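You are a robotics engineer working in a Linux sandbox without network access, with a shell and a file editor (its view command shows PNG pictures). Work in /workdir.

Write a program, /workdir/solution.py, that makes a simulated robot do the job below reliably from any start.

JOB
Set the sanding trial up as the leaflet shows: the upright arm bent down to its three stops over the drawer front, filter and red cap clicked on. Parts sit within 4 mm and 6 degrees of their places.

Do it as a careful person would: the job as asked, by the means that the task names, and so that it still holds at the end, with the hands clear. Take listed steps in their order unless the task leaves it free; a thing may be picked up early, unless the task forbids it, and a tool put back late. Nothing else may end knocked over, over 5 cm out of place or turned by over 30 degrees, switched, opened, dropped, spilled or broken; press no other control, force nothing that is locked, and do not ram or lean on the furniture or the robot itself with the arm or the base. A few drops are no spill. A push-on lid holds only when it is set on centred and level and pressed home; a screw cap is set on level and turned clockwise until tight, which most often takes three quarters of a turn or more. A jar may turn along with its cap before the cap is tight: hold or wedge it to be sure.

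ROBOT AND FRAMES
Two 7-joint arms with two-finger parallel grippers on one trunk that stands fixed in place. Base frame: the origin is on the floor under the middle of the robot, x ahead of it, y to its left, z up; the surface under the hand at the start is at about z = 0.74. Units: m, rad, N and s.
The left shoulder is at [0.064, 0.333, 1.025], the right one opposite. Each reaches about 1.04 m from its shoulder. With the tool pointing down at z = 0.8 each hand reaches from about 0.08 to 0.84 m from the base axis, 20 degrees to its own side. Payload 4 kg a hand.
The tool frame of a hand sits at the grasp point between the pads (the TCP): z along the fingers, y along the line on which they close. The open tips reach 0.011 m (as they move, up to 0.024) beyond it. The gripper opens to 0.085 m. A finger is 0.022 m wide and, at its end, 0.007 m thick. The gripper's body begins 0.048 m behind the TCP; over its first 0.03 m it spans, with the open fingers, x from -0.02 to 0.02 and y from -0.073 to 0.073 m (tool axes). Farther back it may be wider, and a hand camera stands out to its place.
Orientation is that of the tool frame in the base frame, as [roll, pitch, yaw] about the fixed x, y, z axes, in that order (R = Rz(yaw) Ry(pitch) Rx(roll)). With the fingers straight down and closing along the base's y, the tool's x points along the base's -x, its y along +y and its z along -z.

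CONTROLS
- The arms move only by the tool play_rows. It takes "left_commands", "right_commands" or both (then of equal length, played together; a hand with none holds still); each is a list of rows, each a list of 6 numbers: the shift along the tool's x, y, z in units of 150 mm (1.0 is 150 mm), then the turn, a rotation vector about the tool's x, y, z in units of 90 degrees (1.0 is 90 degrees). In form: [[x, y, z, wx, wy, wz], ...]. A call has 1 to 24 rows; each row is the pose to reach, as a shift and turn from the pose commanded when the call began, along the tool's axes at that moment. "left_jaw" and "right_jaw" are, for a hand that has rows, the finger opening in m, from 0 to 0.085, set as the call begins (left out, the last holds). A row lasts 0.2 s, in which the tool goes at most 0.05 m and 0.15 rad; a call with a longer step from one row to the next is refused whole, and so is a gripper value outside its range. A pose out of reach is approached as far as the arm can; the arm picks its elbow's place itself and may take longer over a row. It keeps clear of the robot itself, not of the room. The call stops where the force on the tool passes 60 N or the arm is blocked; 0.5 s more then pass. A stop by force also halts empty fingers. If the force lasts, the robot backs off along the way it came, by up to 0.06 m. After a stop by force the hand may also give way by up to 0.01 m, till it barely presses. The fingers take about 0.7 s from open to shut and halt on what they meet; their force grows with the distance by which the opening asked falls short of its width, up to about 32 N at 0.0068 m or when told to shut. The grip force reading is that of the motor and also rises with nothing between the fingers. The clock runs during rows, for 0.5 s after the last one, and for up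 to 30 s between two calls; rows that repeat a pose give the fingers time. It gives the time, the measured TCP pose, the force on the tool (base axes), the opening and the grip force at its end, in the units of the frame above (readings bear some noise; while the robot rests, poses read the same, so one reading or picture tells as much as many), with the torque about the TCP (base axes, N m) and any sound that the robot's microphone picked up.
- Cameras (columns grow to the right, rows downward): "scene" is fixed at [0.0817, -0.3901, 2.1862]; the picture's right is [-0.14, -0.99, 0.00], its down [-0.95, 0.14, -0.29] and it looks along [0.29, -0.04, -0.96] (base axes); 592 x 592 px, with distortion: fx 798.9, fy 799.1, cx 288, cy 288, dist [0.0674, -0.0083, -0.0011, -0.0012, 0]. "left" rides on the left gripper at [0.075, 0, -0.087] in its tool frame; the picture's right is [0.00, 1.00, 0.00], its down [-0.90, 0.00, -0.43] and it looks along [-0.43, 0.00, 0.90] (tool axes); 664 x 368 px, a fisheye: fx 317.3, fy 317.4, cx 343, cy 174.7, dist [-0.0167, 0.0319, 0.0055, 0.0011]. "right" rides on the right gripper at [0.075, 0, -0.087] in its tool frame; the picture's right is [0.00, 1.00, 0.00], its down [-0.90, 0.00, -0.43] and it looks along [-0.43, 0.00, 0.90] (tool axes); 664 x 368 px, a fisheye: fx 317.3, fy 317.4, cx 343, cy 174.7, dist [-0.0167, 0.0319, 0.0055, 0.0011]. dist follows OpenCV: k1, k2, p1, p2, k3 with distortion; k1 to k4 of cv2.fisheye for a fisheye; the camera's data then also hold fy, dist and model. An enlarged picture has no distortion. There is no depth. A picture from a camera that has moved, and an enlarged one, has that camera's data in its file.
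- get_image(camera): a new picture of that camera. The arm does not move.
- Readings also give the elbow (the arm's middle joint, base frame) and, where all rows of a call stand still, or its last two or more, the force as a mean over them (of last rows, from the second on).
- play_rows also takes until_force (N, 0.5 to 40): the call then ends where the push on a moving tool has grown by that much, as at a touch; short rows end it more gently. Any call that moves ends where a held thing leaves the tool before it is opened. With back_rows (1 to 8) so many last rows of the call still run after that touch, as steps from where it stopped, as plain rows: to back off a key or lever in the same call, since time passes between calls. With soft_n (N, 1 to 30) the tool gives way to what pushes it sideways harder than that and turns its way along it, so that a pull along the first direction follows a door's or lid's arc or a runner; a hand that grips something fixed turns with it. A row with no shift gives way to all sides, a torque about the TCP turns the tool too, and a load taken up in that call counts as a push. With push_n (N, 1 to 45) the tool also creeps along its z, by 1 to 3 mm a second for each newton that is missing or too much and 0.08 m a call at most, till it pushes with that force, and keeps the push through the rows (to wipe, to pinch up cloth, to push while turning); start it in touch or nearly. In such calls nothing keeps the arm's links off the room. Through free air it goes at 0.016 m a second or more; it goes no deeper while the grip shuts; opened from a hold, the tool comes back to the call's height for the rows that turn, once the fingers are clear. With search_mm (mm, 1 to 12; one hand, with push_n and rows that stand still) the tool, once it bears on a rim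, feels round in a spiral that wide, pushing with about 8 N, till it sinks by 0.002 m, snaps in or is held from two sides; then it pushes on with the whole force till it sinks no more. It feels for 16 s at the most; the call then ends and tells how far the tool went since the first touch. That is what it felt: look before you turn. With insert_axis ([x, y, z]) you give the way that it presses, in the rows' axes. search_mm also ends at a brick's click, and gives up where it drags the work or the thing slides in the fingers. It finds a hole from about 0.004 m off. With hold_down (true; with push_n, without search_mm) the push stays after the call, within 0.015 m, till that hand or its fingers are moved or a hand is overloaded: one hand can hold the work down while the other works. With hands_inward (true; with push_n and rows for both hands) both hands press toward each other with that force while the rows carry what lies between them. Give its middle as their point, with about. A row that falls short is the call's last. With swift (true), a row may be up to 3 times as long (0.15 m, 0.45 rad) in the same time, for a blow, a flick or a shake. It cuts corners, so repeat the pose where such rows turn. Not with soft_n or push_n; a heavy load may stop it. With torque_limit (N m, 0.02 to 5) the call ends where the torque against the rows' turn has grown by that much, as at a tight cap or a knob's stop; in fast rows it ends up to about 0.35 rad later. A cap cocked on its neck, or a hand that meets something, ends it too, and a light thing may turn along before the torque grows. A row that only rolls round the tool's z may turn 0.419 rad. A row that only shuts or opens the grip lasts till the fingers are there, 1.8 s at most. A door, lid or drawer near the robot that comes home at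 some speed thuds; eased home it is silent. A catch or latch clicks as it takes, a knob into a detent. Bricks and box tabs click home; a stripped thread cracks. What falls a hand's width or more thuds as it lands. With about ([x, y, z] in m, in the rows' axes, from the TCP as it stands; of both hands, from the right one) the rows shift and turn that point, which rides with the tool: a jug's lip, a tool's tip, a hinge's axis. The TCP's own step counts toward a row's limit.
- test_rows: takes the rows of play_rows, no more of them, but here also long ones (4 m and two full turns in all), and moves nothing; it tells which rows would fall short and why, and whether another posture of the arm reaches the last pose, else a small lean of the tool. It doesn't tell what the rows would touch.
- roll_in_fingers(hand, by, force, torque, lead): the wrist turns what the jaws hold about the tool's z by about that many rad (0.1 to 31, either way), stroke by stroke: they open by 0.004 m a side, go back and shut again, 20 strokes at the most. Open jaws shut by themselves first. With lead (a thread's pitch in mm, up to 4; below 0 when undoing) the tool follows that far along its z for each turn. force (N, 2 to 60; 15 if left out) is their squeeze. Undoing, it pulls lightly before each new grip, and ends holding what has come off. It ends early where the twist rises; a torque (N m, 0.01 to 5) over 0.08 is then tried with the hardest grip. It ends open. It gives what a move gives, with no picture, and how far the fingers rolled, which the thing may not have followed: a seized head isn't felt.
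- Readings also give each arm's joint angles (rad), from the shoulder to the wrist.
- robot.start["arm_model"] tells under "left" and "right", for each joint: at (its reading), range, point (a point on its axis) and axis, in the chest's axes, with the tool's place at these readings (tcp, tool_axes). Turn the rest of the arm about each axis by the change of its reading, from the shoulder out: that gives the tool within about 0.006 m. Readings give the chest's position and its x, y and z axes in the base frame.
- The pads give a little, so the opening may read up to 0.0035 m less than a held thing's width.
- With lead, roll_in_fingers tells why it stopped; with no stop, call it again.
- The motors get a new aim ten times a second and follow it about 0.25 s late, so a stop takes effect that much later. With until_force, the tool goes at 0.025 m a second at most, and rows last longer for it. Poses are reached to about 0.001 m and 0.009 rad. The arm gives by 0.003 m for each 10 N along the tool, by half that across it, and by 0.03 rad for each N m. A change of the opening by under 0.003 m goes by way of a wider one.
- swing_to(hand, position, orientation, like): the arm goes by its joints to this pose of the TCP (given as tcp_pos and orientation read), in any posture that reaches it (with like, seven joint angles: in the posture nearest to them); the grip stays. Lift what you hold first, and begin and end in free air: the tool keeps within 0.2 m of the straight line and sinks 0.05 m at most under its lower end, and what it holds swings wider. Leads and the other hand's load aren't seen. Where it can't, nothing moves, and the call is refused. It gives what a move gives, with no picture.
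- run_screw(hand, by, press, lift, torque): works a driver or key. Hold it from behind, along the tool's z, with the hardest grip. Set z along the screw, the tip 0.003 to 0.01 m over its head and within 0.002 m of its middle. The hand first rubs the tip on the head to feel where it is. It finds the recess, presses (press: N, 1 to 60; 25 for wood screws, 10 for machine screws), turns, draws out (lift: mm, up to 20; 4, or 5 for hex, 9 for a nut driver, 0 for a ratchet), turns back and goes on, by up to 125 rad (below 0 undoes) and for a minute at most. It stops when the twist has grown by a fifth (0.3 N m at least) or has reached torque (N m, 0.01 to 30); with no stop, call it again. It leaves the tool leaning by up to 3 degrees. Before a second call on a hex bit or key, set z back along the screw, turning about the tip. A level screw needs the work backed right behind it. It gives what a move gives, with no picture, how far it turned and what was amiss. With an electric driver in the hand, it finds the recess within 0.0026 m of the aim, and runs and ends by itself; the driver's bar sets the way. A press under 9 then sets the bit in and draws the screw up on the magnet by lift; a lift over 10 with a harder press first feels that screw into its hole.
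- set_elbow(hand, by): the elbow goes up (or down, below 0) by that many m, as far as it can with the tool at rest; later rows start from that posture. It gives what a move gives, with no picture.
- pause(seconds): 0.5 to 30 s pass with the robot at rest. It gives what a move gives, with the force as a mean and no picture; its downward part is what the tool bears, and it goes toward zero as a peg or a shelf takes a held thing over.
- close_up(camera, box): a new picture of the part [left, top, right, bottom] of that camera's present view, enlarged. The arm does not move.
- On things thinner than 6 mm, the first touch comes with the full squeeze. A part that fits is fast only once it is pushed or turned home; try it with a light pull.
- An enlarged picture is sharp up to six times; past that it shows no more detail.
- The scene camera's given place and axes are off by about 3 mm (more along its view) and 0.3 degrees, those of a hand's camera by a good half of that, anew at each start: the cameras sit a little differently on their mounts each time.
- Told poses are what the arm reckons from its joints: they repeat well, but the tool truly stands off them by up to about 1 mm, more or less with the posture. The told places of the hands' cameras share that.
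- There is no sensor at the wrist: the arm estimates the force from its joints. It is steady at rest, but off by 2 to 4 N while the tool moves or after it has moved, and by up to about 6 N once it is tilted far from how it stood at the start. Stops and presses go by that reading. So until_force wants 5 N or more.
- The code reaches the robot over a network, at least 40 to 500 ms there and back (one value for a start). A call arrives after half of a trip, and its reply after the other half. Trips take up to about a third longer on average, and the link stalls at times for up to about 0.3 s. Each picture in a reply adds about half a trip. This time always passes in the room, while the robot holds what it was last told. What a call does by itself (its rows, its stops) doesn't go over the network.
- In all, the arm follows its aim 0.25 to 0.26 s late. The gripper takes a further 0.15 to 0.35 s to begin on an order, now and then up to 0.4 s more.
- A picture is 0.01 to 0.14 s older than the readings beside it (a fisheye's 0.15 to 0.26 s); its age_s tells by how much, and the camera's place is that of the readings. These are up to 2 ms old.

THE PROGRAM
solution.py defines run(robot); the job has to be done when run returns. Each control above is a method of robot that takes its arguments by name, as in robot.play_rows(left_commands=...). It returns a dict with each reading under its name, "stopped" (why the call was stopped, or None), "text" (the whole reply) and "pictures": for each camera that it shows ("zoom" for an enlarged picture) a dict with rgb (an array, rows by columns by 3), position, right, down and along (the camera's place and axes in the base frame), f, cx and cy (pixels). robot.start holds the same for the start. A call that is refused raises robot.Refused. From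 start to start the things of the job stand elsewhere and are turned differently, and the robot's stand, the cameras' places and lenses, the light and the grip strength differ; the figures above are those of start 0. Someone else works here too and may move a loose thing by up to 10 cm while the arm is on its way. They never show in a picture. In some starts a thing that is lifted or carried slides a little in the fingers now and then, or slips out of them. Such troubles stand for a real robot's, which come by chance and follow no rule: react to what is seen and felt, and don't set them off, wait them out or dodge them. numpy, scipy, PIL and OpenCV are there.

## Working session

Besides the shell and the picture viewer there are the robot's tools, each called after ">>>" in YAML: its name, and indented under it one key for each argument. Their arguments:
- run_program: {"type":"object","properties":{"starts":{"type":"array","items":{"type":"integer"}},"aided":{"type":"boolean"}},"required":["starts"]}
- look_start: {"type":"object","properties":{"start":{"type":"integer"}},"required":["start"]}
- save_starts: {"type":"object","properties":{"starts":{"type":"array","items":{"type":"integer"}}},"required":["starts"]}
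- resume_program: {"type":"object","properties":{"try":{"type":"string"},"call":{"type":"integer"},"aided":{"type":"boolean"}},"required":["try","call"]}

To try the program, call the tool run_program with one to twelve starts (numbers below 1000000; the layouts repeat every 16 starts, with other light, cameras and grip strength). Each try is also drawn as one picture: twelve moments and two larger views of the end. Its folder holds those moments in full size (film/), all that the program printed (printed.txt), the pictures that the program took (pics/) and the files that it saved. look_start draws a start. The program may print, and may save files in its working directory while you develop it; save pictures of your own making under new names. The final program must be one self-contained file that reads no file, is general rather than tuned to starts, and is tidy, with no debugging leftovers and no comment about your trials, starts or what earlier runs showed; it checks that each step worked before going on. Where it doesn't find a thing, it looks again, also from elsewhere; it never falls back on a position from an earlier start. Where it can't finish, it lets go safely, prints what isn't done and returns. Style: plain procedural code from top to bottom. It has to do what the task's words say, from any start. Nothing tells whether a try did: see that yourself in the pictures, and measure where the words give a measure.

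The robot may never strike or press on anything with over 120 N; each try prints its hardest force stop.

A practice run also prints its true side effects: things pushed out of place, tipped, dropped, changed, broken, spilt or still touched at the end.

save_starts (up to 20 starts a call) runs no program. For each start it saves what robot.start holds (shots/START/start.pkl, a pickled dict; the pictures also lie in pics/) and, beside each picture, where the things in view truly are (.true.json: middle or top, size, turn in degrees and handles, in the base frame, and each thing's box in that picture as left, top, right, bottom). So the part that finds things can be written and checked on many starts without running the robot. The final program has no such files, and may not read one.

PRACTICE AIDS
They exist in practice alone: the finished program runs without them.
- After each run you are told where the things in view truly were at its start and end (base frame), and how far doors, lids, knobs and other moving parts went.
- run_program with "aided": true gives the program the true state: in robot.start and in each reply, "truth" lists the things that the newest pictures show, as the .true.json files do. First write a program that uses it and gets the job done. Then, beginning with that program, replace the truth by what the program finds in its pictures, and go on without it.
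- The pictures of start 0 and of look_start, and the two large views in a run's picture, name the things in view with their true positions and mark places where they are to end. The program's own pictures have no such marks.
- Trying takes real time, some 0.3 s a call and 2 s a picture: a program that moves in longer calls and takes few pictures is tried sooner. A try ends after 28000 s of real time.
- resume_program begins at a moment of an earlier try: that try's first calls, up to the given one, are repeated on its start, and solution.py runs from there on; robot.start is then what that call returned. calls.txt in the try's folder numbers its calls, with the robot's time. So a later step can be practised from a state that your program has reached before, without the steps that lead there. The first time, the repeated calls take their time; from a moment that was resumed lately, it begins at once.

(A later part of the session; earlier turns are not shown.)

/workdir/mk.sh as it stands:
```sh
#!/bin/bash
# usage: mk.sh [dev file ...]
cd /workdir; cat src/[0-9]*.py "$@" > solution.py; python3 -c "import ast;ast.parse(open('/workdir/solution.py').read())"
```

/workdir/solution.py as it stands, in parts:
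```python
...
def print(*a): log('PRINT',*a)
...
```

```bash
cd /workdir && ./mk.sh && cp -r src bak/src_026 && cp solution.py bak/solution_026.py && wc -l solution.py && awk 'length>120' solution.py | wc -l; grep -n "open(\|pickle\|truth\|log(\"\|TODO\|print(" solution.py; grep -n "^ *#" solution.py | grep -v "\-\-\-\-\-" | cut -c1-130; tail -c 300 src/80_handle.py | cat -A | tail -3
```

```text
2119 solution.py
0
2099:            print("Setback:", trouble)
2116:        print("The sanding trial is set up.")
2119:        print("Not done:", ", ".join(left) or "the last check")
32:# The model arm: its lowest pivot, the lengths of its two links and its three stops; the foot of
33:# the filter's port and of the post in the head's frame, and their lengths.
40:# All that lies on the bench stays under LOW_Z. Empty hands travel above HOVER_Z; a part is carried
41:# as low as CARRY_Z, so that it cannot fall far.
44:# The least gap that the hand keeps to things, and the one with which it may brush them in a tight spot.
47:# What the program knows about the robot and the bench.
131:# For each kind of part:
132:#   length (0 if round), width, height: its body's measures
133:#   looks: how it may show from above, as (colour, height of that patch, least and most square mm)
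134:#   pieces, colour: convex pieces whose outlines are fitted, and their colour
135:#   marks: the pins or the hole on its underside
136:#   waist: the range of heights at which the fingers may pinch it
137:#   slide: how far above its seat it is let go, to slide home between its guides
    lose(part, "cannot be gripped where it lies")$
$
$
grep: warning: stray \ before -
grep: warning: stray \ before -
grep: warning: stray \ before -
grep: warning: stray \ before -
```

>>> run_program:
  starts: [208,209,210,211,212,213,214,215,216,217,218,219]

```text
start 208: the program ran to its end; ended at 944 s after 485 calls; force stops 0; side effects: none; picture: runs/026_start208/film.png
truly, at the start (base frame, m): bench dog middle [0.32, -0.552, 0.754], turned -19.0 degrees; bench dog middle [0.524, -0.841, 0.754], turned -71.0 degrees; bench dog middle [0.384, -0.542, 0.766], turned 161.0 degrees; bench dog middle [0.394, -0.781, 0.754], turned 58.0 degrees; back fence middle [0.833, -0.282, 0.754], turned 112.0 degrees; primed drawer front middle [0.718, -0.386, 0.761], turned -45.0 degrees; ring weight middle [0.268, -0.706, 0.746], turned -179.0 degrees; ring weight middle [0.435, -0.478, 0.756], turned 45.0 degrees; keeper cap middle [0.439, -0.821, 0.749], turned 43.0 degrees; dust filter middle [0.503, -0.739, 0.777], turned -135.0 degrees; sander head middle [0.457, -0.605, 1.117], turned to -0.0 degrees (shut 0.0, open 70.0); forearm link middle [0.521, -0.665, 1.015], turned to -0.0 degrees (shut 0.0, open 90.0); upper arm link middle [0.494, -0.639, 0.874], turned to -0.0 degrees (shut 0.0, open 20.0); trial bed middle [0.566, -0.538, 0.788], turned -135.0 degrees; trial arm kit board middle [0.583, -0.52, 0.753], turned -135.0 degrees
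truly, at the end (base frame, m): bench dog middle [0.585, -0.422, 0.77], turned 10.0 degrees; bench dog middle [0.517, -0.543, 0.77], turned 154.0 degrees; bench dog middle [0.514, -0.493, 0.77], turned 172.0 degrees; bench dog middle [0.636, -0.425, 0.77], turned 108.0 degrees; back fence middle [0.603, -0.511, 0.77], turned 45.0 degrees; primed drawer front middle [0.575, -0.484, 0.779], turned -135.0 degrees; ring weight middle [0.577, -0.484, 0.937], turned -138.0 degrees; ring weight middle [0.576, -0.484, 0.925], turned -45.0 degrees; keeper cap middle [0.576, -0.484, 0.953], turned 95.0 degrees; dust filter middle [0.615, -0.446, 0.861], turned -105.0 degrees
truly, parts that move: sander head turns from 0 (shut) to 70 (open) degrees: -0 at the start, -0 to 70 on the way, 70 at the end; forearm link turns from 0 (shut) to 90 (open) degrees: -0 at the start, -0 to 90 on the way, 90 at the end; upper arm link turns from 0 (shut) to 20 (open) degrees: -0 at the start, -0 to 20 on the way, 20 at the end
The sanding trial is set up.

start 209: the program ran to its end; ended at 1165 s after 504 calls; force stops 0; side effects: none; picture: runs/026_start209/film.png
truly, at the start (base frame, m): bench dog middle [0.413, -0.234, 0.754], turned 21.0 degrees; bench dog middle [0.628, -0.309, 0.754], turned 172.0 degrees; bench dog middle [0.577, -0.256, 0.754], turned -163.0 degrees; bench dog middle [0.728, -0.075, 0.748], turned -74.0 degrees; back fence middle [0.619, 0.409, 0.748], turned 7.0 degrees; primed drawer front middle [0.562, 0.252, 0.761], turned 177.0 degrees; ring weight middle [0.566, -0.205, 0.758], turned 79.0 degrees; ring weight middle [0.471, -0.341, 0.746], turned 157.0 degrees; keeper cap middle [0.688, -0.217, 0.761], turned -90.0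 degrees; dust filter middle [0.678, -0.167, 0.777], turned -90.0 degrees; sander head middle [0.551, -0.104, 1.117], turned to -0.0 degrees (shut 0.0, open 70.0); forearm link middle [0.639, -0.102, 1.015], turned to -0.0 degrees (shut 0.0, open 90.0); upper arm link middle [0.601, -0.102, 0.874], turned to -0.0 degrees (shut 0.0, open 20.0); trial bed middle [0.58, 0.02, 0.788], turned -90.0 degrees; trial arm kit board middle [0.58, 0.045, 0.753], turned -90.0 degrees
truly, at the end (base frame, m): bench dog middle [0.513, 0.016, 0.77], turned -172.0 degrees; bench dog middle [0.512, 0.116, 0.77], turned 155.0 degrees; bench dog middle [0.55, 0.149, 0.77], turned 165.0 degrees; bench dog middle [0.55, -0.018, 0.77], turned -72.0 degrees; back fence middle [0.588, 0.066, 0.77], turned -90.0 degrees; primed drawer front middle [0.55, 0.066, 0.779], turned 90.0 degrees; ring weight middle [0.55, 0.065, 0.937], turned 109.0 degrees; ring weight middle [0.55, 0.066, 0.925], turned -132.0 degrees; keeper cap middle [0.55, 0.066, 0.953], turned -60.0 degrees; dust filter middle [0.55, 0.12, 0.861], turned -60.0 degrees
truly, parts that move: sander head turns from 0 (shut) to 70 (open) degrees: -0 at the start, -0 to 70 on the way, 70 at the end; forearm link turns from 0 (shut) to 90 (open) degrees: -0 at the start, -0 to 90 on the way, 90 at the end; upper arm link turns from 0 (shut) to 20 (open) degrees: -0 at the start, -0 to 20 on the way, 20 at the end
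The sanding trial is set up.

start 210: the program ran to its end; ended at 1147 s after 561 calls; force stops 0; side effects: none; picture: runs/026_start210/film.png
truly, at the start (base frame, m): bench dog middle [0.469, -0.266, 0.754], turned 136.0 degrees; bench dog middle [0.586, -0.296, 0.754], turned -30.0 degrees; bench dog middle [0.453, 0.041, 0.766], turned 172.0 degrees; bench dog middle [0.651, -0.238, 0.766], turned -4.0 degrees; back fence middle [0.445, 0.397, 0.748], turned 52.0 degrees; primed drawer front middle [0.58, 0.235, 0.761], turned 0.0 degrees; ring weight middle [0.435, -0.03, 0.752], turned -119.0 degrees; ring weight middle [0.433, -0.164, 0.752], turned 24.0 degrees; keeper cap middle [0.68, -0.269, 0.749], turned -106.0 degrees; dust filter middle [0.678, -0.167, 0.777], turned -90.0 degrees; sander head middle [0.551, -0.104, 1.117], turned to -0.0 degrees (shut 0.0, open 70.0); forearm link middle [0.639, -0.102, 1.015], turned to -0.0 degrees (shut 0.0, open 90.0); upper arm link middle [0.601, -0.102, 0.874], turned to -0.0 degrees (shut 0.0, open 20.0); trial arm kit board middle [0.58, 0.045, 0.753], turned -90.0 degrees; trial bed middle [0.58, 0.02, 0.788], turned -90.0 degrees
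truly, at the end (base frame, m): bench dog middle [0.512, 0.015, 0.77], turned 161.0 degrees; bench dog middle [0.55, -0.018, 0.77], turned 59.0 degrees; bench dog middle [0.55, 0.149, 0.77], turned 176.0 degrees; bench dog middle [0.513, 0.116, 0.77], turned 25.0 degrees; back fence middle [0.588, 0.065, 0.77], turned -90.0 degrees; primed drawer front middle [0.55, 0.066, 0.779], turned -90.0 degrees; ring weight middle [0.55, 0.065, 0.925], turned -148.0 degrees; ring weight middle [0.55, 0.066, 0.937], turned -17.0 degrees; keeper cap middle [0.55, 0.066, 0.953], turned -23.0 degrees; dust filter middle [0.55, 0.12, 0.861], turned -90.0 degrees
truly, parts that move: sander head turns from 0 (shut) to 70 (open) degrees: -0 at the start, -0 to 70 on the way, 70 at the end; forearm link turns from 0 (shut) to 90 (open) degrees: -0 at the start, -0 to 90 on the way, 90 at the end; upper arm link turns from 0 (shut) to 20 (open) degrees: -0 at the start, -0 to 20 on the way, 20 at the end
The sanding trial is set up.

start 211: the program ran to its end; ended at 835 s after 404 calls; force stops 0; side effects: none; picture: runs/026_start211/film.png
truly, at the start (base frame, m): bench dog middle [0.633, -0.098, 0.754], turned 109.0 degrees; bench dog middle [0.338, 0.067, 0.754], turned 100.0 degrees; bench dog middle [0.344, 0.033, 0.754], turned -15.0 degrees; bench dog middle [0.632, -0.049, 0.754], turned 72.0 degrees; back fence middle [0.543, 0.42, 0.767], turned -28.0 degrees; primed drawer front middle [0.48, 0.335, 0.761], turned 0.0 degrees; ring weight middle [0.39, -0.217, 0.746], turned -29.0 degrees; ring weight middle [0.483, -0.204, 0.746], turned -137.0 degrees; keeper cap middle [0.588, -0.117, 0.761], turned -90.0 degrees; dust filter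 middle [0.578, -0.067, 0.777], turned -90.0 degrees; forearm link middle [0.539, -0.002, 1.015], turned to -0.0 degrees (shut 0.0, open 90.0); sander head middle [0.451, -0.004, 1.117], turned to -0.0 degrees (shut 0.0, open 70.0); upper arm link middle [0.501, -0.002, 0.874], turned to -0.0 degrees (shut 0.0, open 20.0); door rail middle [0.665, -0.202, 0.749], turned 0.0 degrees; trial bed middle [0.48, 0.12, 0.788], turned -90.0 degrees; trial arm kit board middle [0.48, 0.145, 0.753], turned -90.0 degrees
truly, at the end (base frame, m): bench dog middle [0.412, 0.215, 0.77], turned 141.0 degrees; bench dog middle [0.45, 0.082, 0.77], turned 70.0 degrees; bench dog middle [0.45, 0.249, 0.77], turned -11.0 degrees; bench dog middle [0.412, 0.115, 0.77], turned -147.0 degrees; back fence middle [0.488, 0.165, 0.77], turned -90.0 degrees; primed drawer front middle [0.45, 0.166, 0.779], turned -90.0 degrees; ring weight middle [0.45, 0.165, 0.925], turned 1.0 degrees; ring weight middle [0.45, 0.166, 0.937], turned -107.0 degrees; keeper cap middle [0.45, 0.165, 0.953], turned -75.0 degrees; dust filter middle [0.45, 0.219, 0.861], turned -105.0 degrees
truly, parts that move: forearm link turns from 0 (shut) to 90 (open) degrees: -0 at the start, -0 to 90 on the way, 90 at the end; sander head turns from 0 (shut) to 70 (open) degrees: -0 at the start, -0 to 70 on the way, 70 at the end; upper arm link turns from 0 (shut) to 20 (open) degrees: -0 at the start, -0 to 20 on the way, 20 at the end
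The sanding trial is set up.

start 212: the program ran to its end; ended at 917 s after 481 calls; force stops 0; side effects: none; picture: runs/026_start212/film.png
truly, at the start (base frame, m): bench dog middle [0.377, -0.009, 0.754], turned -33.0 degrees; bench dog middle [0.463, -0.204, 0.754], turned 165.0 degrees; bench dog middle [0.506, -0.222, 0.754], turned 39.0 degrees; bench dog middle [0.569, -0.186, 0.766], turned 28.0 degrees; back fence middle [0.469, 0.434, 0.754], turned -17.0 degrees; primed drawer front middle [0.559, 0.295, 0.761], turned -4.0 degrees; ring weight middle [0.378, -0.238, 0.746], turned 167.0 degrees; ring weight middle [0.744, -0.116, 0.746], turned -154.0 degrees; keeper cap middle [0.651, -0.178, 0.761], turned 25.0 degrees; dust filter middle [0.628, -0.117, 0.777], turned -90.0 degrees; sander head middle [0.501, -0.054, 1.117], turned to -0.0 degrees (shut 0.0, open 70.0); forearm link middle [0.589, -0.052, 1.015], turned to -0.0 degrees (shut 0.0, open 90.0); upper arm link middle [0.551, -0.052, 0.874], turned to -0.0 degrees (shut 0.0, open 20.0); trial bed middle [0.53, 0.07, 0.788], turned -90.0 degrees; trial arm kit board middle [0.53, 0.095, 0.753], turned -90.0 degrees; leaflet middle [0.782, 0.141, 0.873], turned -90.0 degrees
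truly, at the end (base frame, m): bench dog middle [0.5, 0.032, 0.77], turned -36.0 degrees; bench dog middle [0.463, 0.065, 0.77], turned -12.0 degrees; bench dog middle [0.5, 0.199, 0.77], turned 130.0 degrees; bench dog middle [0.463, 0.165, 0.77], turned -56.0 degrees; back fence middle [0.538, 0.116, 0.77], turned -90.0 degrees; primed drawer front middle [0.501, 0.115, 0.779], turned -90.0 degrees; ring weight middle [0.5, 0.115, 0.925], turned -134.0 degrees; ring weight middle [0.5, 0.115, 0.937], turned -111.0 degrees; keeper cap middle [0.5, 0.115, 0.953], turned 55.0 degrees; dust filter middle [0.5, 0.169, 0.861], turned -60.0 degrees
truly, parts that move: sander head turns from 0 (shut) to 70 (open) degrees: -0 at the start, -0 to 70 on the way, 70 at the end; forearm link turns from 0 (shut) to 90 (open) degrees: -0 at the start, -0 to 90 on the way, 90 at the end; upper arm link turns from 0 (shut) to 20 (open) degrees: -0 at the start, -0 to 20 on the way, 20 at the end
Setback: the dog is no longer where it was
The sanding trial is set up.

start 213: the program ran to its end; ended at 907 s after 463 calls; force stops 0; side effects: none; picture: runs/026_start213/film.png
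truly, at the start (base frame, m): bench dog middle [0.342, -0.284, 0.754], turned 167.0 degrees; bench dog middle [0.404, -0.198, 0.766], turned 45.0 degrees; bench dog middle [0.586, -0.214, 0.754], turned 105.0 degrees; bench dog middle [0.254, -0.257, 0.754], turned -78.0 degrees; back fence middle [0.418, 0.415, 0.748], turned 178.0 degrees; primed drawer front middle [0.38, 0.235, 0.761], turned 0.0 degrees; ring weight middle [0.582, -0.143, 0.746], turned 33.0 degrees; ring weight middle [0.418, -0.322, 0.746], turned 147.0 degrees; keeper cap middle [0.49, -0.235, 0.761], turned 56.0 degrees; dust filter middle [0.478, -0.167, 0.777], turned -90.0 degrees; forearm link middle [0.439, -0.102, 1.015], turned to -0.0 degrees (shut 0.0, open 90.0); sander head middle [0.351, -0.104, 1.117], turned to -0.0 degrees (shut 0.0, open 70.0); leaflet middle [0.648, 0.138, 0.873], turned -83.0 degrees; upper arm link middle [0.401, -0.102, 0.874], turned to -0.0 degrees (shut 0.0, open 20.0); trial bed middle [0.38, 0.02, 0.788], turned -90.0 degrees; trial arm kit board middle [0.38, 0.045, 0.753], turned -90.0 degrees
truly, at the end (base frame, m): bench dog middle [0.35, 0.149, 0.77], turned -117.0 degrees; bench dog middle [0.312, 0.016, 0.77], turned 58.0 degrees; bench dog middle [0.35, -0.018, 0.77], turned 83.0 degrees; bench dog middle [0.313, 0.115, 0.77], turned -62.0 degrees; back fence middle [0.388, 0.065, 0.77], turned -90.0 degrees; primed drawer front middle [0.351, 0.066, 0.779], turned -90.0 degrees; ring weight middle [0.351, 0.065, 0.937], turned 81.0 degrees; ring weight middle [0.35, 0.065, 0.925], turned -140.0 degrees; keeper cap middle [0.35, 0.065, 0.953], turned 101.0 degrees; dust filter middle [0.35, 0.119, 0.861], turned -120.0 degrees
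truly, parts that move: forearm link turns from 0 (shut) to 90 (open) degrees: -0 at the start, -0 to 90 on the way, 90 at the end; sander head turns from 0 (shut) to 70 (open) degrees: -0 at the start, -0 to 70 on the way, 70 at the end; upper arm link turns from 0 (shut) to 20 (open) degrees: -0 at the start, -0 to 20 on the way, 20 at the end
The sanding trial is set up.

start 214: the program ran to its end; ended at 698 s after 413 calls; force stops 0; side effects: none; picture: runs/026_start214/film.png
truly, at the start (base frame, m): bench dog middle [0.365, -0.555, 0.766], turned -63.0 degrees; bench dog middle [0.475, -0.413, 0.754], turned -132.0 degrees; bench dog middle [0.336, -0.728, 0.754], turned 14.0 degrees; bench dog middle [0.372, -0.807, 0.754], turned -155.0 degrees; back fence middle [0.826, -0.3, 0.754], turned -18.0 degrees; primed drawer front middle [0.763, -0.405, 0.761], turned -40.0 degrees; ring weight middle [0.296, -0.563, 0.746], turned -157.0 degrees; ring weight middle [0.297, -0.786, 0.746], turned 33.0 degrees; keeper cap middle [0.474, -0.781, 0.761], turned -135.0 degrees; dust filter middle [0.503, -0.739, 0.777], turned -135.0 degrees; sander head middle [0.457, -0.605, 1.117], turned to -0.0 degrees (shut 0.0, open 70.0); forearm link middle [0.521, -0.665, 1.015], turned to -0.0 degrees (shut 0.0, open 90.0); upper arm link middle [0.494, -0.639, 0.874], turned to -0.0 degrees (shut 0.0, open 20.0); trial bed middle [0.566, -0.538, 0.788], turned -135.0 degrees; trial arm kit board middle [0.583, -0.52, 0.753], turned -135.0 degrees
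truly, at the end (base frame, m): bench dog middle [0.514, -0.493, 0.77], turned 102.0 degrees; bench dog middle [0.517, -0.544, 0.77], turned -92.0 degrees; bench dog middle [0.585, -0.422, 0.77], turned 74.0 degrees; bench dog middle [0.636, -0.425, 0.77], turned -108.0 degrees; back fence middle [0.603, -0.511, 0.77], turned -135.0 degrees; primed drawer front middle [0.576, -0.484, 0.779], turned -135.0 degrees; ring weight middle [0.576, -0.484, 0.937], turned -98.0 degrees; ring weight middle [0.576, -0.485, 0.925], turned 96.0 degrees; keeper cap middle [0.576, -0.484, 0.953], turned -105.0 degrees; dust filter middle [0.615, -0.446, 0.861], turned -105.0 degrees
truly, parts that move: sander head turns from 0 (shut) to 70 (open) degrees: -0 at the start, -0 to 70 on the way, 70 at the end; forearm link turns from 0 (shut) to 90 (open) degrees: -0 at the start, -0 to 90 on the way, 90 at the end; upper arm link turns from 0 (shut) to 20 (open) degrees: -0 at the start, -0 to 20 on the way, 20 at the end
The sanding trial is set up.

start 215: the program ran to its end; ended at 688 s after 391 calls; force stops 0; side effects: none; picture: runs/026_start215/film.png
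truly, at the start (base frame, m): bench dog middle [0.478, -0.683, 0.754], turned -33.0 degrees; bench dog middle [0.35, -0.402, 0.754], turned -96.0 degrees; bench dog middle [0.221, -0.664, 0.754], turned 57.0 degrees; bench dog middle [0.489, -0.76, 0.754], turned 161.0 degrees; back fence middle [0.776, -0.231, 0.754], turned -25.0 degrees; primed drawer front middle [0.647, -0.315, 0.761], turned -45.0 degrees; ring weight middle [0.235, -0.516, 0.746], turned 69.0 degrees; ring weight middle [0.297, -0.429, 0.746], turned 21.0 degrees; keeper cap middle [0.404, -0.711, 0.761], turned -135.0 degrees; dust filter middle [0.432, -0.668, 0.777], turned -135.0 degrees; sander head middle [0.386, -0.534, 1.117], turned to -0.0 degrees (shut 0.0, open 70.0); forearm link middle [0.45, -0.594, 1.015], turned to -0.0 degrees (shut 0.0, open 90.0); upper arm link middle [0.423, -0.568, 0.874], turned to -0.0 degrees (shut 0.0, open 20.0); door rail middle [0.344, -0.879, 0.749], turned -45.0 degrees; door rail middle [0.398, -0.825, 0.749], turned -45.0 degrees
truly, at the end (base frame, m): bench dog middle [0.444, -0.422, 0.77], turned 74.0 degrees; bench dog middle [0.447, -0.473, 0.77], turned -110.0 degrees; bench dog middle [0.515, -0.351, 0.77], turned 177.0 degrees; bench dog middle [0.565, -0.355, 0.77], turned -150.0 degrees; back fence middle [0.533, -0.44, 0.77], turned -135.0 degrees; primed drawer front middle [0.506, -0.413, 0.779], turned -135.0 degrees; ring weight middle [0.506, -0.414, 0.925], turned 48.0 degrees; ring weight middle [0.506, -0.414, 0.937], turned -9.0 degrees; keeper cap middle [0.506, -0.414, 0.953], turned -90.0 degrees; dust filter middle [0.544, -0.375, 0.861], turned -165.0 degrees; upper arm link middle [0.441, -0.55, 0.87], turned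 to 20.0 degrees (shut 0.0, open 20.0)
truly, parts that move: sander head turns from 0 (shut) to 70 (open) degrees: -0 at the start, -0 to 70 on the way, 70 at the end; forearm link turns from 0 (shut) to 90 (open) degrees: -0 at the start, -0 to 90 on the way, 90 at the end; upper arm link turns from 0 (shut) to 20 (open) degrees: -0 at the start, -0 to 20 on the way, 20 at the end
The sanding trial is set up.

start 216: the program ran to its end; ended at 987 s after 464 calls; force stops 0; side effects: none; picture: runs/026_start216/film.png
truly, at the start (base frame, m): bench dog middle [0.315, -0.122, 0.754], turned 46.0 degrees; bench dog middle [0.34, -0.297, 0.754], turned 87.0 degrees; bench dog middle [0.615, 0.079, 0.754], turned -164.0 degrees; bench dog middle [0.461, -0.296, 0.754], turned 74.0 degrees; back fence middle [0.545, 0.384, 0.754], turned 13.0 degrees; primed drawer front middle [0.48, 0.235, 0.761], turned 0.0 degrees; ring weight middle [0.513, -0.306, 0.746], turned -93.0 degrees; ring weight middle [0.329, -0.25, 0.746], turned 26.0 degrees; keeper cap middle [0.58, -0.229, 0.761], turned -64.0 degrees; dust filter middle [0.578, -0.167, 0.777], turned -90.0 degrees; sander head middle [0.451, -0.105, 1.117], turned to -0.0 degrees (shut 0.0, open 70.0); forearm link middle [0.539, -0.102, 1.015], turned to -0.0 degrees (shut 0.0, open 90.0); upper arm link middle [0.501, -0.102, 0.874], turned to -0.0 degrees (shut 0.0, open 20.0); trial bed middle [0.48, 0.02, 0.788], turned -90.0 degrees; trial arm kit board middle [0.48, 0.045, 0.753], turned -90.0 degrees; door rail middle [0.665, -0.302, 0.749], turned 0.0 degrees
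truly, at the end (base frame, m): bench dog middle [0.45, 0.149, 0.77], turned 104.0 degrees; bench dog middle [0.412, 0.115, 0.77], turned 124.0 degrees; bench dog middle [0.45, -0.018, 0.77], turned -104.0 degrees; bench dog middle [0.413, 0.015, 0.77], turned 78.0 degrees; back fence middle [0.488, 0.065, 0.77], turned 90.0 degrees; primed drawer front middle [0.451, 0.066, 0.779], turned 90.0 degrees; ring weight middle [0.45, 0.065, 0.925], turned -54.0 degrees; ring weight middle [0.45, 0.064, 0.937], turned 90.0 degrees; keeper cap middle [0.45, 0.065, 0.953], turned -34.0 degrees; dust filter middle [0.45, 0.119, 0.861], turned -120.0 degrees
truly, parts that move: sander head turns from 0 (shut) to 70 (open) degrees: -0 at the start, -0 to 70 on the way, 70 at the end; forearm link turns from 0 (shut) to 90 (open) degrees: -0 at the start, -0 to 90 on the way, 90 at the end; upper arm link turns from 0 (shut) to 20 (open) degrees: -0 at the start, -0 to 20 on the way, 20 at the end
The sanding trial is set up.

start 217: the program ran to its end; ended at 736 s after 423 calls; force stops 0; side effects: none; picture: runs/026_start217/film.png
truly, at the start (base frame, m): bench dog middle [0.645, 0.476, 0.748], turned -89.0 degrees; bench dog middle [0.624, 0.335, 0.754], turned -32.0 degrees; bench dog middle [0.269, 0.264, 0.754], turned -48.0 degrees; bench dog middle [0.481, 0.351, 0.766], turned -108.0 degrees; back fence middle [0.328, 0.861, 0.763], turned 21.0 degrees; primed drawer front middle [0.43, 0.785, 0.761], turned 0.0 degrees; ring weight middle [0.428, 0.205, 0.746], turned -44.0 degrees; ring weight middle [0.455, 0.286, 0.746], turned 166.0 degrees; keeper cap middle [0.526, 0.326, 0.761], turned 126.0 degrees; dust filter middle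 [0.528, 0.383, 0.777], turned -90.0 degrees; sander head middle [0.401, 0.446, 1.117], turned to -0.0 degrees (shut 0.0, open 70.0); forearm link middle [0.488, 0.448, 1.015], turned to -0.0 degrees (shut 0.0, open 90.0); upper arm link middle [0.451, 0.448, 0.874], turned to -0.0 degrees (shut 0.0, open 20.0); door rail middle [0.615, 0.172, 0.749], turned 0.0 degrees; plain stile middle [0.655, 0.096, 0.749], turned 0.0 degrees; drilled hinge stile middle [0.655, 0.02, 0.749], turned 0.0 degrees
truly, at the end (base frame, m): bench dog middle [0.362, 0.665, 0.77], turned 59.0 degrees; bench dog middle [0.4, 0.699, 0.77], turned 11.0 degrees; bench dog middle [0.4, 0.532, 0.77], turned -29.0 degrees; bench dog middle [0.362, 0.566, 0.77], turned 27.0 degrees; back fence middle [0.437, 0.616, 0.77], turned -90.0 degrees; primed drawer front middle [0.4, 0.615, 0.779], turned -90.0 degrees; ring weight middle [0.4, 0.616, 0.925], turned 46.0 degrees; ring weight middle [0.4, 0.616, 0.937], turned -139.0 degrees; keeper cap middle [0.4, 0.615, 0.953], turned -173.0 degrees; dust filter middle [0.4, 0.669, 0.861], turned -120.0 degrees; forearm link middle [0.488, 0.562, 0.915], turned to 90.0 degrees (shut 0.0, open 90.0); sander head middle [0.401, 0.618, 0.85], turned to 70.0 degrees (shut 0.0, open 70.0)
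truly, parts that move: sander head turns from 0 (shut) to 70 (open) degrees: -0 at the start, -0 to 70 on the way, 70 at the end; forearm link turns from 0 (shut) to 90 (open) degrees: -0 at the start, -0 to 90 on the way, 90 at the end; upper arm link turns from 0 (shut) to 20 (open) degrees: -0 at the start, -0 to 20 on the way, 20 at the end
Setback: the dog is no longer where it was
The sanding trial is set up.

start 218: the program ran to its end; ended at 1282 s after 592 calls; force stops 0; side effects: none; picture: runs/026_start218/film.png
truly, at the start (base frame, m): bench dog middle [0.272, -0.327, 0.754], turned 68.0 degrees; bench dog middle [0.589, -0.214, 0.754], turned 56.0 degrees; bench dog middle [0.568, -0.165, 0.754], turned 175.0 degrees; bench dog middle [0.287, -0.137, 0.754], turned -41.0 degrees; back fence middle [0.332, 0.346, 0.748], turned 16.0 degrees; primed drawer front middle [0.43, 0.185, 0.761], turned 0.0 degrees; ring weight middle [0.269, -0.203, 0.746], turned -121.0 degrees; ring weight middle [0.453, -0.399, 0.746], turned 156.0 degrees; keeper cap middle [0.531, -0.31, 0.749], turned 12.0 degrees; dust filter middle [0.528, -0.217, 0.777], turned -90.0 degrees; sander head middle [0.401, -0.155, 1.117], turned to -0.0 degrees (shut 0.0, open 70.0); forearm link middle [0.489, -0.152, 1.015], turned to -0.0 degrees (shut 0.0, open 90.0); upper arm link middle [0.451, -0.152, 0.874], turned to -0.0 degrees (shut 0.0, open 20.0); trial bed middle [0.43, -0.03, 0.788], turned -90.0 degrees; trial arm kit board middle [0.43, -0.005, 0.753], turned -90.0 degrees; door rail middle [0.615, -0.428, 0.749], turned 0.0 degrees
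truly, at the end (base frame, m): bench dog middle [0.363, 0.066, 0.77], turned 80.0 degrees; bench dog middle [0.4, 0.099, 0.77], turned 146.0 degrees; bench dog middle [0.362, -0.035, 0.77], turned -72.0 degrees; bench dog middle [0.4, -0.068, 0.77], turned 160.0 degrees; back fence middle [0.438, 0.015, 0.77], turned -90.0 degrees; primed drawer front middle [0.401, 0.016, 0.779], turned -90.0 degrees; ring weight middle [0.4, 0.016, 0.925], turned 165.0 degrees; ring weight middle [0.4, 0.016, 0.937], turned 148.0 degrees; keeper cap middle [0.4, 0.015, 0.953], turned 104.0 degrees; dust filter middle [0.4, 0.069, 0.861], turned -119.0 degrees
truly, parts that move: sander head turns from 0 (shut) to 70 (open) degrees: -0 at the start, -0 to 70 on the way, 70 at the end; forearm link turns from 0 (shut) to 90 (open) degrees: -0 at the start, -0 to 90 on the way, 90 at the end; upper arm link turns from 0 (shut) to 20 (open) degrees: -0 at the start, -0 to 20 on the way, 20 at the end
Setback: the dog is no longer where it was
Setback: a swing fell short (stopped (right hand): the held thing left the tool; the commanded pose is now the measured one)
Setback: the dog slipped out of the fingers
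Setback: the dog slipped out of the fingers
Setback: a swing fell short (stopped (right hand): the held thing left the tool; the commanded pose is now the measured one)
Setback: the ring slipped out of the fingers
The sanding trial is set up.

start 219: the program ran to its end; ended at 823 s after 402 calls; force stops 0; side effects: none; picture: runs/026_start219/film.png
truly, at the start (base frame, m): bench dog middle [0.592, -0.261, 0.754], turned -168.0 degrees; bench dog middle [0.453, -0.362, 0.754], turned 133.0 degrees; bench dog middle [0.425, -0.327, 0.754], turned -24.0 degrees; bench dog middle [0.296, 0.027, 0.754], turned 167.0 degrees; back fence middle [0.425, 0.311, 0.754], turned 156.0 degrees; primed drawer front middle [0.43, 0.185, 0.761], turned 0.0 degrees; ring weight middle [0.462, -0.274, 0.758], turned 104.0 degrees; ring weight middle [0.267, -0.186, 0.746], turned -164.0 degrees; keeper cap middle [0.538, -0.267, 0.761], turned -90.0 degrees; dust filter middle [0.542, -0.216, 0.777], turned -3.0 degrees; sander head middle [0.401, -0.154, 1.117], turned to -0.0 degrees (shut 0.0, open 70.0); forearm link middle [0.489, -0.152, 1.015], turned to -0.0 degrees (shut 0.0, open 90.0); upper arm link middle [0.451, -0.152, 0.874], turned to -0.0 degrees (shut 0.0, open 20.0); trial bed middle [0.43, -0.03, 0.788], turned -90.0 degrees; trial arm kit board middle [0.43, -0.005, 0.753], turned -90.0 degrees; door rail middle [0.615, -0.428, 0.749], turned 0.0 degrees
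truly, at the end (base frame, m): bench dog middle [0.362, -0.035, 0.77], turned 117.0 degrees; bench dog middle [0.4, 0.099, 0.77], turned -151.0 degrees; bench dog middle [0.362, 0.065, 0.77], turned 34.0 degrees; bench dog middle [0.4, -0.068, 0.77], turned 62.0 degrees; back fence middle [0.438, 0.016, 0.77], turned 90.0 degrees; primed drawer front middle [0.4, 0.016, 0.779], turned -90.0 degrees; ring weight middle [0.4, 0.015, 0.925], turned 165.0 degrees; ring weight middle [0.401, 0.015, 0.937], turned 121.0 degrees; keeper cap middle [0.4, 0.016, 0.953], turned -44.0 degrees; dust filter middle [0.4, 0.07, 0.861], turned -63.0 degrees
truly, parts that move: sander head turns from 0 (shut) to 70 (open) degrees: -0 at the start, -0 to 70 on the way, 70 at the end; forearm link turns from 0 (shut) to 90 (open) degrees: -0 at the start, -0 to 90 on the way, 90 at the end; upper arm link turns from 0 (shut) to 20 (open) degrees: -0 at the start, -0 to 20 on the way, 20 at the end
The sanding trial is set up.
```

```bash
cd /workdir && cmp solution.py bak/solution_026.py && echo identical && python3 -c "import ast;ast.parse(open('solution.py').read());print('parses')" && wc -l solution.py && grep -nE "open\(|pickle|np\.load|imread|truth|imwrite" solution.py | head; ls runs | tail -14
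```

```text
identical
parses
2119 solution.py
024_start63
025_start63
026_start208
026_start209
026_start210
026_start211
026_start212
026_start213
026_start214
026_start215
026_start216
026_start217
026_start218
026_start219
```

View /workdir/runs/026_start218/film.png

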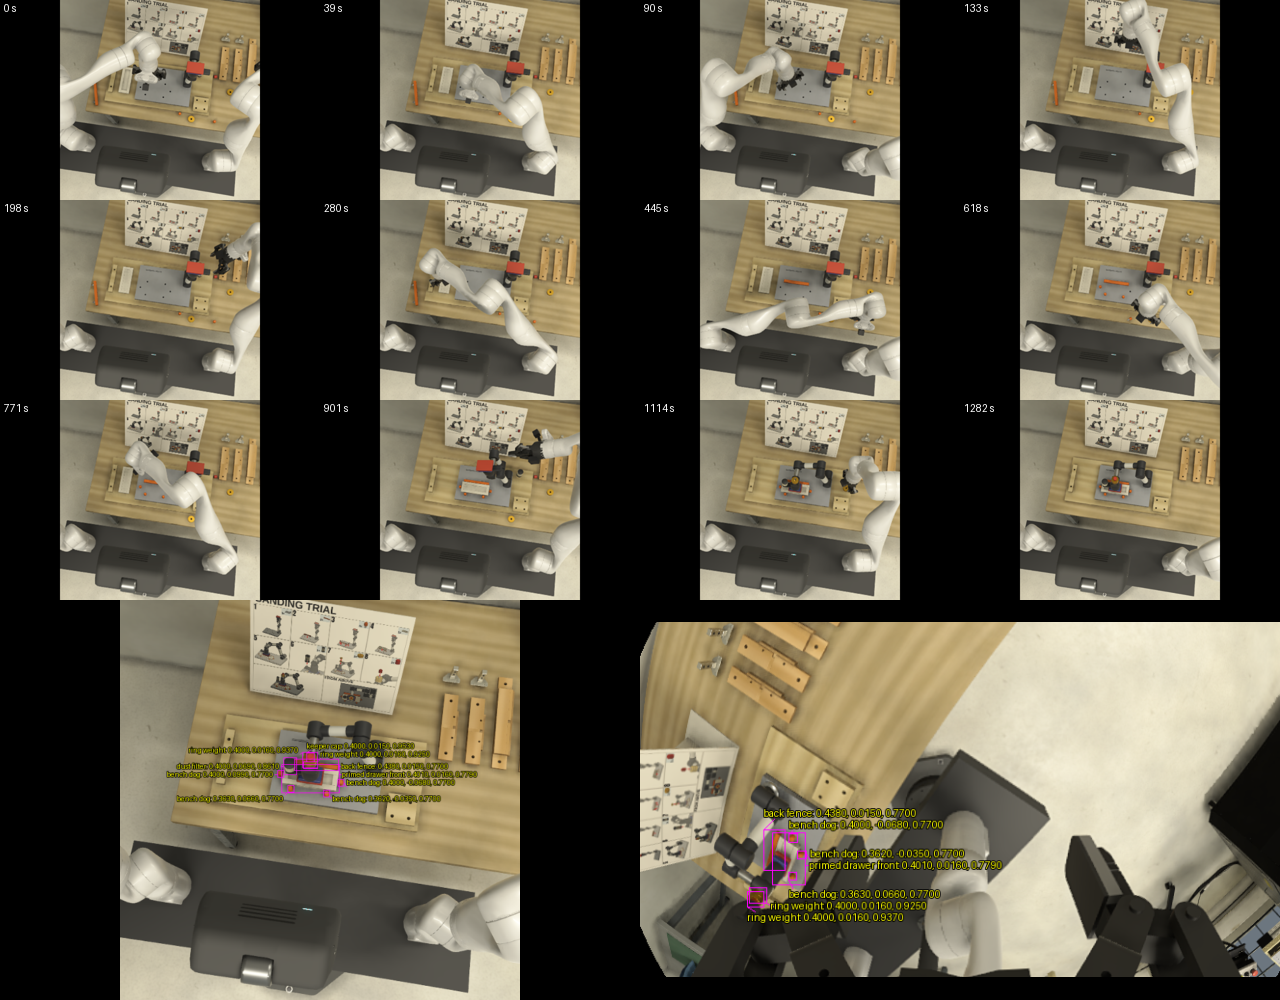

